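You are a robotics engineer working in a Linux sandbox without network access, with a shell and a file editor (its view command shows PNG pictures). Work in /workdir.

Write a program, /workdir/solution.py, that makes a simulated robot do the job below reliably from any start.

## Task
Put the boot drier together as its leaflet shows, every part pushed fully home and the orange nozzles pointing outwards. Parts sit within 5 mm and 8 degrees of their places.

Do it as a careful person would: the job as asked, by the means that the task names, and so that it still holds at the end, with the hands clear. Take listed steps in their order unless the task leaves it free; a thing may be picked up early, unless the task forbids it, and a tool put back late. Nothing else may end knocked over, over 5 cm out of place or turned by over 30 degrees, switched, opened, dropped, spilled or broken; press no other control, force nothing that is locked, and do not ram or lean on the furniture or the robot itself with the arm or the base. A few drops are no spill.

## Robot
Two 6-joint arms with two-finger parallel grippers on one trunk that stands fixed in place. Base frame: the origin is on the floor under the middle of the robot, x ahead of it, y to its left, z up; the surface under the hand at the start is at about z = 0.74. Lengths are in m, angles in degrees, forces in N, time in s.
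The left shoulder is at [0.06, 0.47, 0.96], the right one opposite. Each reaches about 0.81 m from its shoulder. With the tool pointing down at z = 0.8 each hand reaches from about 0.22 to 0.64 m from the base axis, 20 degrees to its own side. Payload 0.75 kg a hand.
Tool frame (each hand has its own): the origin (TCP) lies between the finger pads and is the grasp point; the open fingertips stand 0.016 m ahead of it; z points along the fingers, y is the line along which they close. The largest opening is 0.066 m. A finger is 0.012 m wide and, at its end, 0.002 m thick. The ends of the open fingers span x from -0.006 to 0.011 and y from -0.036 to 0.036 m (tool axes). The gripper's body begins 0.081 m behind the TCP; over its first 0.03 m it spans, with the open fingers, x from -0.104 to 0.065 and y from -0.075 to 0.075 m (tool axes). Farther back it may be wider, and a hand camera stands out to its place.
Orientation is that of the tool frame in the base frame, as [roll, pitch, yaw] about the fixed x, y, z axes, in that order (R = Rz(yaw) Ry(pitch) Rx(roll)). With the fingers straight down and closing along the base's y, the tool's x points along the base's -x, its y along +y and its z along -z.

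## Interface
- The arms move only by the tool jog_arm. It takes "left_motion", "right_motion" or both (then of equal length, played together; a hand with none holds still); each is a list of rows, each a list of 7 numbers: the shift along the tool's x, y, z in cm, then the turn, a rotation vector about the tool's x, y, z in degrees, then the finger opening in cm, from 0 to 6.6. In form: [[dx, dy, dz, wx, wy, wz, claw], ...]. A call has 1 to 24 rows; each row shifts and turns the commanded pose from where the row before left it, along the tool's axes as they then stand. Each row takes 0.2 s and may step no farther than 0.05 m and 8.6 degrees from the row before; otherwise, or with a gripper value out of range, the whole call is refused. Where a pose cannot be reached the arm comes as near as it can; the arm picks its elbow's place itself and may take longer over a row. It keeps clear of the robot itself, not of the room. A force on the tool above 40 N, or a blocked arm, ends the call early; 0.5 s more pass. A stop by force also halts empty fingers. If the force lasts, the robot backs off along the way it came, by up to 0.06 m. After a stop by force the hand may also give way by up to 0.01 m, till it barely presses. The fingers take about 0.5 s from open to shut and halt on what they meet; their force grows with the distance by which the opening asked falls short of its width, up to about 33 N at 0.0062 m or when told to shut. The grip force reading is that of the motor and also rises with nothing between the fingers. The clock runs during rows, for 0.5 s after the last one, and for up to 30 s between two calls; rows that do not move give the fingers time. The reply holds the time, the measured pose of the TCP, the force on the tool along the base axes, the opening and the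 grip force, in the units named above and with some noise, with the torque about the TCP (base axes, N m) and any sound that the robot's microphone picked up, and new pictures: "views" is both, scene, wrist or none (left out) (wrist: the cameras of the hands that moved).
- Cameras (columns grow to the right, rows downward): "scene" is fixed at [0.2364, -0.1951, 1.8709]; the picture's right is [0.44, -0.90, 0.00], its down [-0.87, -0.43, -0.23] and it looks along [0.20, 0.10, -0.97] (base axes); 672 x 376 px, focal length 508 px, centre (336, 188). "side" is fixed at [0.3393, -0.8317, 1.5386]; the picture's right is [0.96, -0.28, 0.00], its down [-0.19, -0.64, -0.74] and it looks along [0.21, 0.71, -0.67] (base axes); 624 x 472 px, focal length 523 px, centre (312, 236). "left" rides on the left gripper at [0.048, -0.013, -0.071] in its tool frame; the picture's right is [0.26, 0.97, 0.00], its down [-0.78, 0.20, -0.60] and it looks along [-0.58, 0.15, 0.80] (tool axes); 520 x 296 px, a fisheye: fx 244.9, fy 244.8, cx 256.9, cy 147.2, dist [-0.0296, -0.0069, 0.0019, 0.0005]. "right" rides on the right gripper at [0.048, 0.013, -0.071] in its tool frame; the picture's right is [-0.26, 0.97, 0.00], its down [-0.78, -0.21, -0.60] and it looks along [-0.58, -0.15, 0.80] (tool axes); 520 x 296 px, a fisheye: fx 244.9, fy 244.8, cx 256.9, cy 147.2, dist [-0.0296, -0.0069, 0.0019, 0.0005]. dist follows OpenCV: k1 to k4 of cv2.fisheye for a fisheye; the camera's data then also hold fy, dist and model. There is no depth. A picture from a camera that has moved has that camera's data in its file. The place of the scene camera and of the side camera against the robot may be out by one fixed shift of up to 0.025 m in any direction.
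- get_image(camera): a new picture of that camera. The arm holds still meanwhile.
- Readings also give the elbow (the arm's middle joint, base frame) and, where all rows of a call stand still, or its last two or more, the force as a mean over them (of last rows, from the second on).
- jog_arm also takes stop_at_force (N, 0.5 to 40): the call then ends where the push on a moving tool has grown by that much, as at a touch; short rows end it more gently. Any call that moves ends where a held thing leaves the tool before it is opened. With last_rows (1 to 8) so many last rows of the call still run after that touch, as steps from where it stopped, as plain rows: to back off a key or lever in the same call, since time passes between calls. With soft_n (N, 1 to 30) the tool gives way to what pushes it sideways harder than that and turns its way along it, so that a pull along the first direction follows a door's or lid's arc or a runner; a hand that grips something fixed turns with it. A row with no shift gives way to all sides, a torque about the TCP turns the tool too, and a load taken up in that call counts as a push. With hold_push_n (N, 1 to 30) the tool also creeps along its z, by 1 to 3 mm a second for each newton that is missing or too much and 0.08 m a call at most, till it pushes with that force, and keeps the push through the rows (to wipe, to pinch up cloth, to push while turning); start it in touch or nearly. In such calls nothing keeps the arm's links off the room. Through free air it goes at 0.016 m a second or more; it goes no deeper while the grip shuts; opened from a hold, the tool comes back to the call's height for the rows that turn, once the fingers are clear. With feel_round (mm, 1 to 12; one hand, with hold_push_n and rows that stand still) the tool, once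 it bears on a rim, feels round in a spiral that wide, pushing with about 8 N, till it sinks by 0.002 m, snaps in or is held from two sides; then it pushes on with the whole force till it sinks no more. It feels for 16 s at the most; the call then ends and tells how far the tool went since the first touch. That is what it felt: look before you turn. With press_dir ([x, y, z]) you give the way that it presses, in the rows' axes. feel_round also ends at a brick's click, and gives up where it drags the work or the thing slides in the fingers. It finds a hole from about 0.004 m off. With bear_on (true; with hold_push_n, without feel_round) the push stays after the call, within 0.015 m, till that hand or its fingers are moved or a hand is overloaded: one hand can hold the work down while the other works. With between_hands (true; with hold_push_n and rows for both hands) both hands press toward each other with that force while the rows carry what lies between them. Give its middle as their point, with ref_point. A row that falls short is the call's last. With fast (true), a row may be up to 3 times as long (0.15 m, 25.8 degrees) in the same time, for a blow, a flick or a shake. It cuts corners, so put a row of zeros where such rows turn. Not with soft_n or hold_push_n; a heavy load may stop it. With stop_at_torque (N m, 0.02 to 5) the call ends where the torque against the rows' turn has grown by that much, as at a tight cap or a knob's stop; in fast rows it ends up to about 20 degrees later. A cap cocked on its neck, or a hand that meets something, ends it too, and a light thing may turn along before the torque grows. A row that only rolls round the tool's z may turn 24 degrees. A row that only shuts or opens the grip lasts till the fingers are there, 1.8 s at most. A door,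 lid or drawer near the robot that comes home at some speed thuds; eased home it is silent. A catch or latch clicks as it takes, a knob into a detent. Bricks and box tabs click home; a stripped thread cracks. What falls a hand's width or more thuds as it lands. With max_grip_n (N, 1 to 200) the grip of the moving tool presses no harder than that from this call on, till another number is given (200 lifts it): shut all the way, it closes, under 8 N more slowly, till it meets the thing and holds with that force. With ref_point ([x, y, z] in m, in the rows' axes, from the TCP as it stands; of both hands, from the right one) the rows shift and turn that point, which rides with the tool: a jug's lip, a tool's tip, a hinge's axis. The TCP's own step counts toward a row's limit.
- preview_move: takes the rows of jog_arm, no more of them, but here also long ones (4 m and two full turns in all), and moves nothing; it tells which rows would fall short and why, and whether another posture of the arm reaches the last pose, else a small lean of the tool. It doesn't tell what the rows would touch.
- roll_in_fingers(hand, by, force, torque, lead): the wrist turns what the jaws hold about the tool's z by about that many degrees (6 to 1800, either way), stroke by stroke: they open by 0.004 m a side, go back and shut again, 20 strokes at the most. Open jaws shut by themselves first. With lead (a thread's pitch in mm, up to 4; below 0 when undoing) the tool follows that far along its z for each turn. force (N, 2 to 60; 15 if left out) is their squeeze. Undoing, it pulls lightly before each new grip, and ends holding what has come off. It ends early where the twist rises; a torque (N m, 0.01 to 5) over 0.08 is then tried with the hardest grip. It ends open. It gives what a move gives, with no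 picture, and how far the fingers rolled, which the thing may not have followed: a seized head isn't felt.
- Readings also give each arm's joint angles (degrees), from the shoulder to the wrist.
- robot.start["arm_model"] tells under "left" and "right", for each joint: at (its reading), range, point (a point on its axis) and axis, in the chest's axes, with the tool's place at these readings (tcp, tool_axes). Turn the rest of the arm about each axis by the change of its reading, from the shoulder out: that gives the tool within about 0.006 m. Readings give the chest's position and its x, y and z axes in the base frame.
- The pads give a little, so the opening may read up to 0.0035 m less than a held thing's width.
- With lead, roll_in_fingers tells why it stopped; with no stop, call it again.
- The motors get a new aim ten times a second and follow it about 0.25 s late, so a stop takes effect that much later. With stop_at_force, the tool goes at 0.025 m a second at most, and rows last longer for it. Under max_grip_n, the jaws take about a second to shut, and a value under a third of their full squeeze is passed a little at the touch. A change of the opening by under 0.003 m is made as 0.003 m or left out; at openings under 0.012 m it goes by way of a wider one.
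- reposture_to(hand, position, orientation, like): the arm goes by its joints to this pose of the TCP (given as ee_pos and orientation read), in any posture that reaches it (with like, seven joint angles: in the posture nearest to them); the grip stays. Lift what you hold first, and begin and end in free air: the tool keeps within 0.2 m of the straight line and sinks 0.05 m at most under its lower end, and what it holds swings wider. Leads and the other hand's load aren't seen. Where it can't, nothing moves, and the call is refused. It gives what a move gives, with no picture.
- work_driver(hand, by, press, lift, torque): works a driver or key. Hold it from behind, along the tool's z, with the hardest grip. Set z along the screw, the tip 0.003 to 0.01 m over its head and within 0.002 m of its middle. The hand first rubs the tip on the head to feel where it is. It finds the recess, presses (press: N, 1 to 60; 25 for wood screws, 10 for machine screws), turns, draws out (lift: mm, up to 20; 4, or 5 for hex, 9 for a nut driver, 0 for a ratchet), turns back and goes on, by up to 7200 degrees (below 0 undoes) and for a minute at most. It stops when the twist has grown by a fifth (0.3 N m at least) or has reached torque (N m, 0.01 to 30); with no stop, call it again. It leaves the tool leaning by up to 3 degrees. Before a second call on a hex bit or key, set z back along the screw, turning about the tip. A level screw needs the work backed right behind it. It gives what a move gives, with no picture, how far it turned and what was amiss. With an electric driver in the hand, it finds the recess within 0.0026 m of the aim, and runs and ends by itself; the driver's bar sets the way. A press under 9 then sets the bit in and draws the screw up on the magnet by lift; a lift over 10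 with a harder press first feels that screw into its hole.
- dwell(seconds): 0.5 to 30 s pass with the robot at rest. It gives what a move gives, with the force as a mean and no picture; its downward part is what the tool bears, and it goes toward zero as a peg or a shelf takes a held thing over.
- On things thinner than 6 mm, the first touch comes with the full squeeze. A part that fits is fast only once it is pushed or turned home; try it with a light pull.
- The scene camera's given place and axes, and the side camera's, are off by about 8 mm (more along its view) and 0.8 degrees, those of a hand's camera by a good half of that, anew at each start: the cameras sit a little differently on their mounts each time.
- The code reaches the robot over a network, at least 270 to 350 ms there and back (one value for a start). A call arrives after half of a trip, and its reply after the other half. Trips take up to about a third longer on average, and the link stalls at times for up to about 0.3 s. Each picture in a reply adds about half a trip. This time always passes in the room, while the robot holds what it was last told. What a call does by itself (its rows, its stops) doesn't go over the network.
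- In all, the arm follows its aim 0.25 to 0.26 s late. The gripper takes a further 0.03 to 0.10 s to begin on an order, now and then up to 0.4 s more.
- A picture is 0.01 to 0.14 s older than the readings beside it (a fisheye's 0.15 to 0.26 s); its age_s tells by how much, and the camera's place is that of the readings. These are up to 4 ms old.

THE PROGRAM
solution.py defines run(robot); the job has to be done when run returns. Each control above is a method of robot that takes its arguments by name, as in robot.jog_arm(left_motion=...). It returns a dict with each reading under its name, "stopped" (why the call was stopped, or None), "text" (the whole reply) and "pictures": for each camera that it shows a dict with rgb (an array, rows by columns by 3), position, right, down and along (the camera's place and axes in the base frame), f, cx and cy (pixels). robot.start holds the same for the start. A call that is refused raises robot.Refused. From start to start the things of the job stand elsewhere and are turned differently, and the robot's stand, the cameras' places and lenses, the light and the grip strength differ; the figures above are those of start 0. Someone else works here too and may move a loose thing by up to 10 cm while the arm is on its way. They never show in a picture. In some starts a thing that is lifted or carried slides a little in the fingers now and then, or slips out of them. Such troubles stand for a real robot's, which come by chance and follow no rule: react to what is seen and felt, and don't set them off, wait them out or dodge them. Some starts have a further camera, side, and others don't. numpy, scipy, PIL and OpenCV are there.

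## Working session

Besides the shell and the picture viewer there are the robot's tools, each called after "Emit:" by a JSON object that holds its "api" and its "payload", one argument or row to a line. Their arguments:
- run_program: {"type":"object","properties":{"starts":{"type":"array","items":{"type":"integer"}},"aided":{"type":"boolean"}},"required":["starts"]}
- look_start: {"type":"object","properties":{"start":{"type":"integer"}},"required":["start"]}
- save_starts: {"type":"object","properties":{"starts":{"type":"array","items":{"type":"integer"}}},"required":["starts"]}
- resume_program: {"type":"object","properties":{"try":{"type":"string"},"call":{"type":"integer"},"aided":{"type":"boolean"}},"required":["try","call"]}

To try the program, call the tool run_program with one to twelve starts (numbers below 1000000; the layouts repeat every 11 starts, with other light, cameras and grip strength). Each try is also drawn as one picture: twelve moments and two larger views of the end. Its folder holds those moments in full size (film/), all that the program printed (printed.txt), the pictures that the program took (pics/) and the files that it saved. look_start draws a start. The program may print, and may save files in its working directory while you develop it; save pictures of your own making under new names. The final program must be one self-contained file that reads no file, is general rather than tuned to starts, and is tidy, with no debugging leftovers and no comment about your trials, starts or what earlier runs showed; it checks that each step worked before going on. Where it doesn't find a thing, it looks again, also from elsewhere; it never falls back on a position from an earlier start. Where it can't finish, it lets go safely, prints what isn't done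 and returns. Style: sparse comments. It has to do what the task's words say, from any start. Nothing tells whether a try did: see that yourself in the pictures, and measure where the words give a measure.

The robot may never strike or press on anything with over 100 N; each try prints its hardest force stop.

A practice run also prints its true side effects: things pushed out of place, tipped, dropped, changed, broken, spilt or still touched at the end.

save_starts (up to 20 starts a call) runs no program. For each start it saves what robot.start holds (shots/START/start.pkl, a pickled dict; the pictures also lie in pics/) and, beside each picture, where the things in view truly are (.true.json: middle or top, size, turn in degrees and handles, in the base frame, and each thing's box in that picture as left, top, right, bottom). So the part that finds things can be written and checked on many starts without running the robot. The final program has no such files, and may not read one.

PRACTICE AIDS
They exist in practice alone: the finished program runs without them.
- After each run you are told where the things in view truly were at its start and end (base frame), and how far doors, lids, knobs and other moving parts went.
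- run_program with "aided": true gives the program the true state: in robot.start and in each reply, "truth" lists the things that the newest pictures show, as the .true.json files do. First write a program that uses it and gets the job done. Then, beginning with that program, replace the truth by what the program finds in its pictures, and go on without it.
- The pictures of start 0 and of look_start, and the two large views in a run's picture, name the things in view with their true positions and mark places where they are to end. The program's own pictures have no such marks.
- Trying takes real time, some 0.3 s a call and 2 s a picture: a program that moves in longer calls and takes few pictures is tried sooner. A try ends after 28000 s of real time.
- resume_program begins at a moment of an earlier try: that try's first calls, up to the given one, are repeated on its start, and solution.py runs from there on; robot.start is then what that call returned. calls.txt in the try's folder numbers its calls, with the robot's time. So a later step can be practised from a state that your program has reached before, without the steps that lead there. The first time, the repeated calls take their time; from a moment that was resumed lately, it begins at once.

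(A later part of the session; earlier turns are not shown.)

View /workdir/tmp/ends043.png

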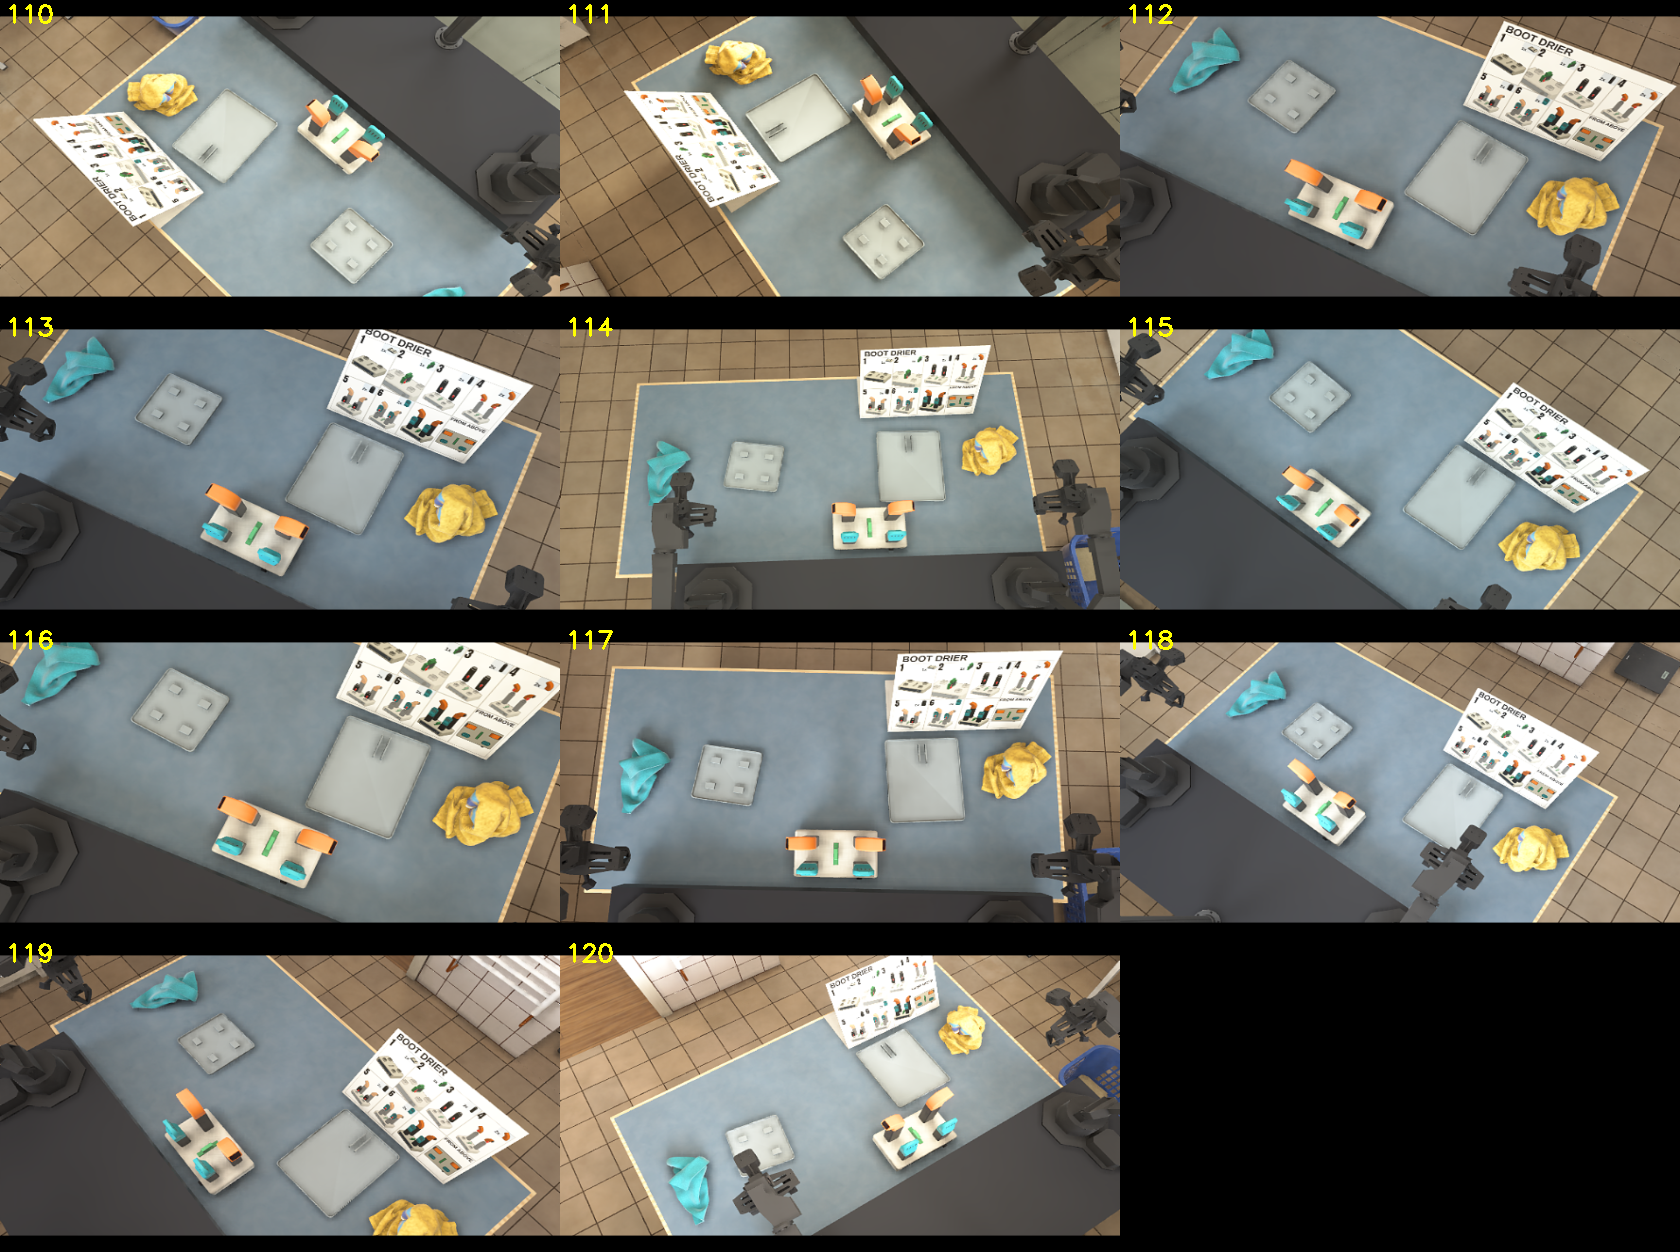

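View /workdir/tmp/r113.png

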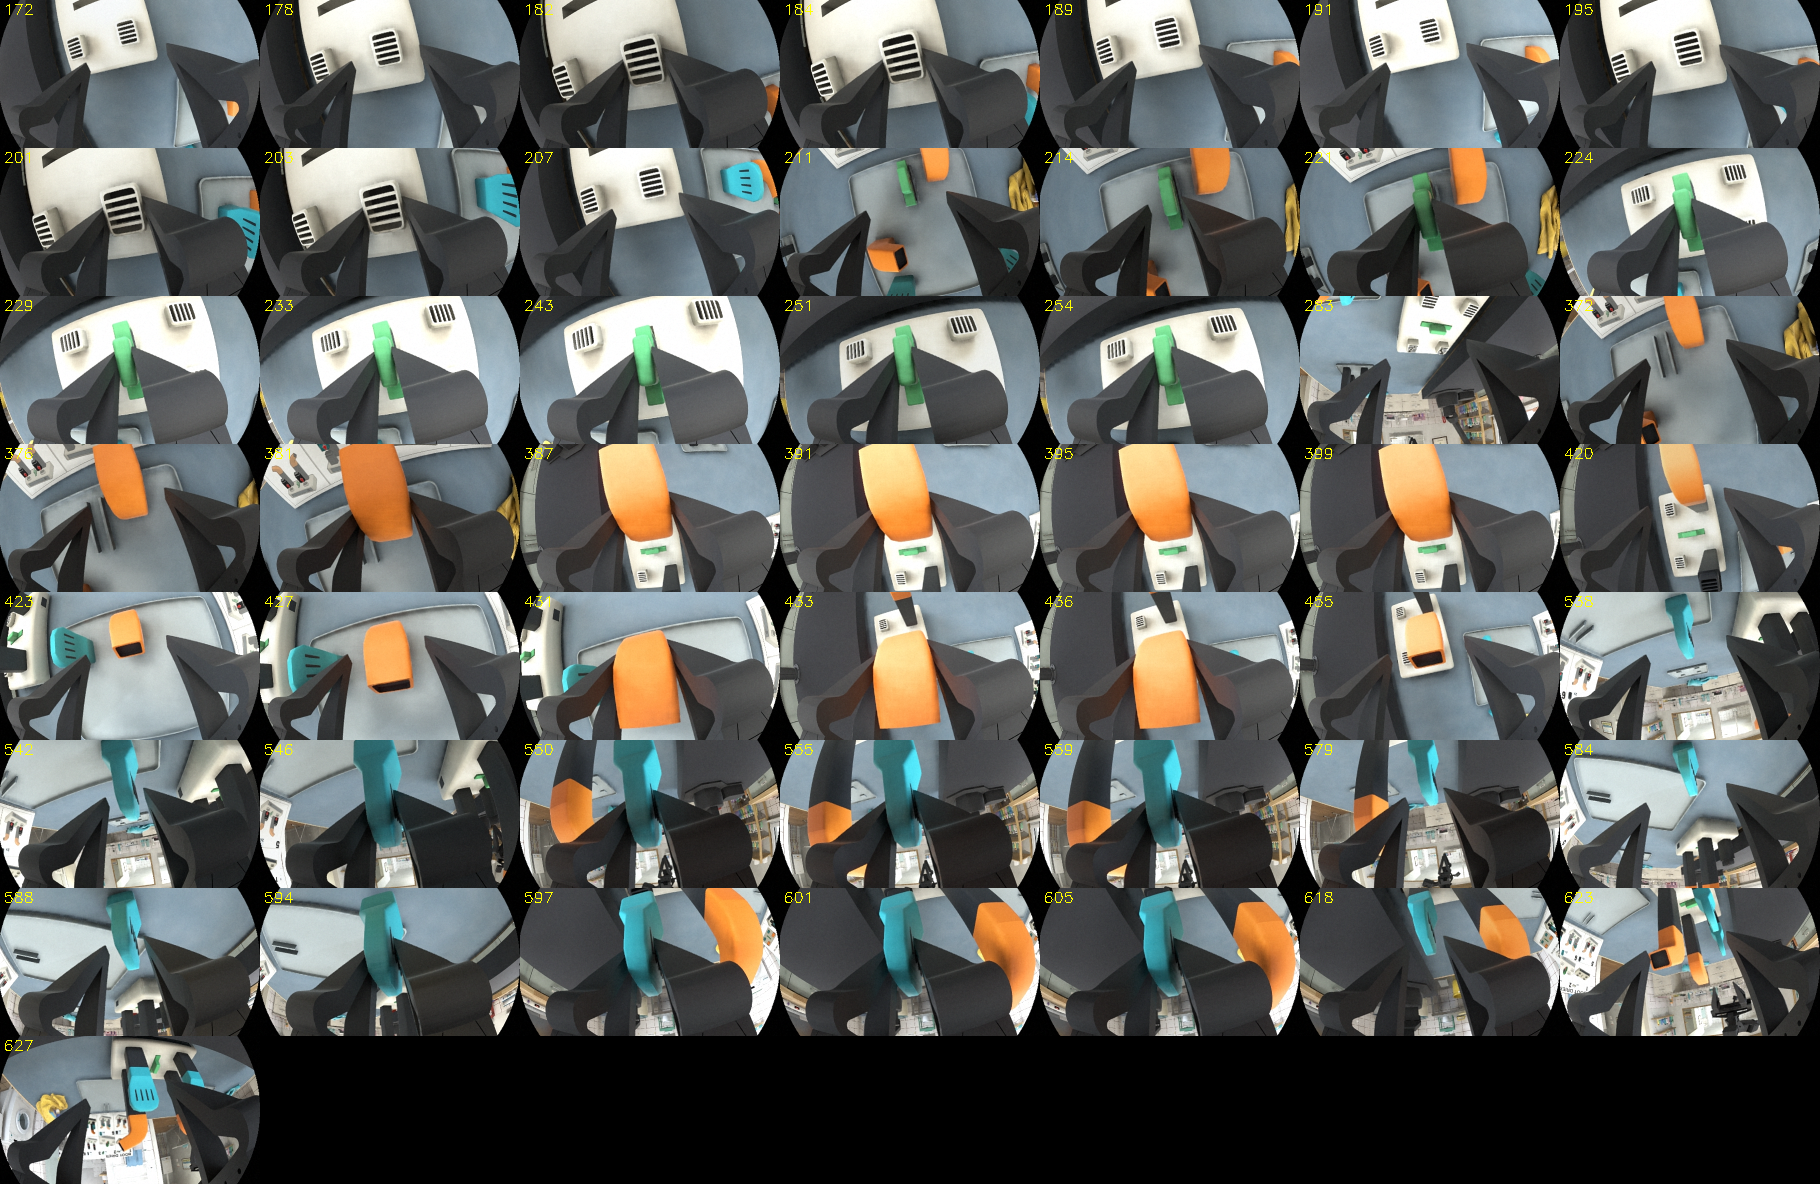

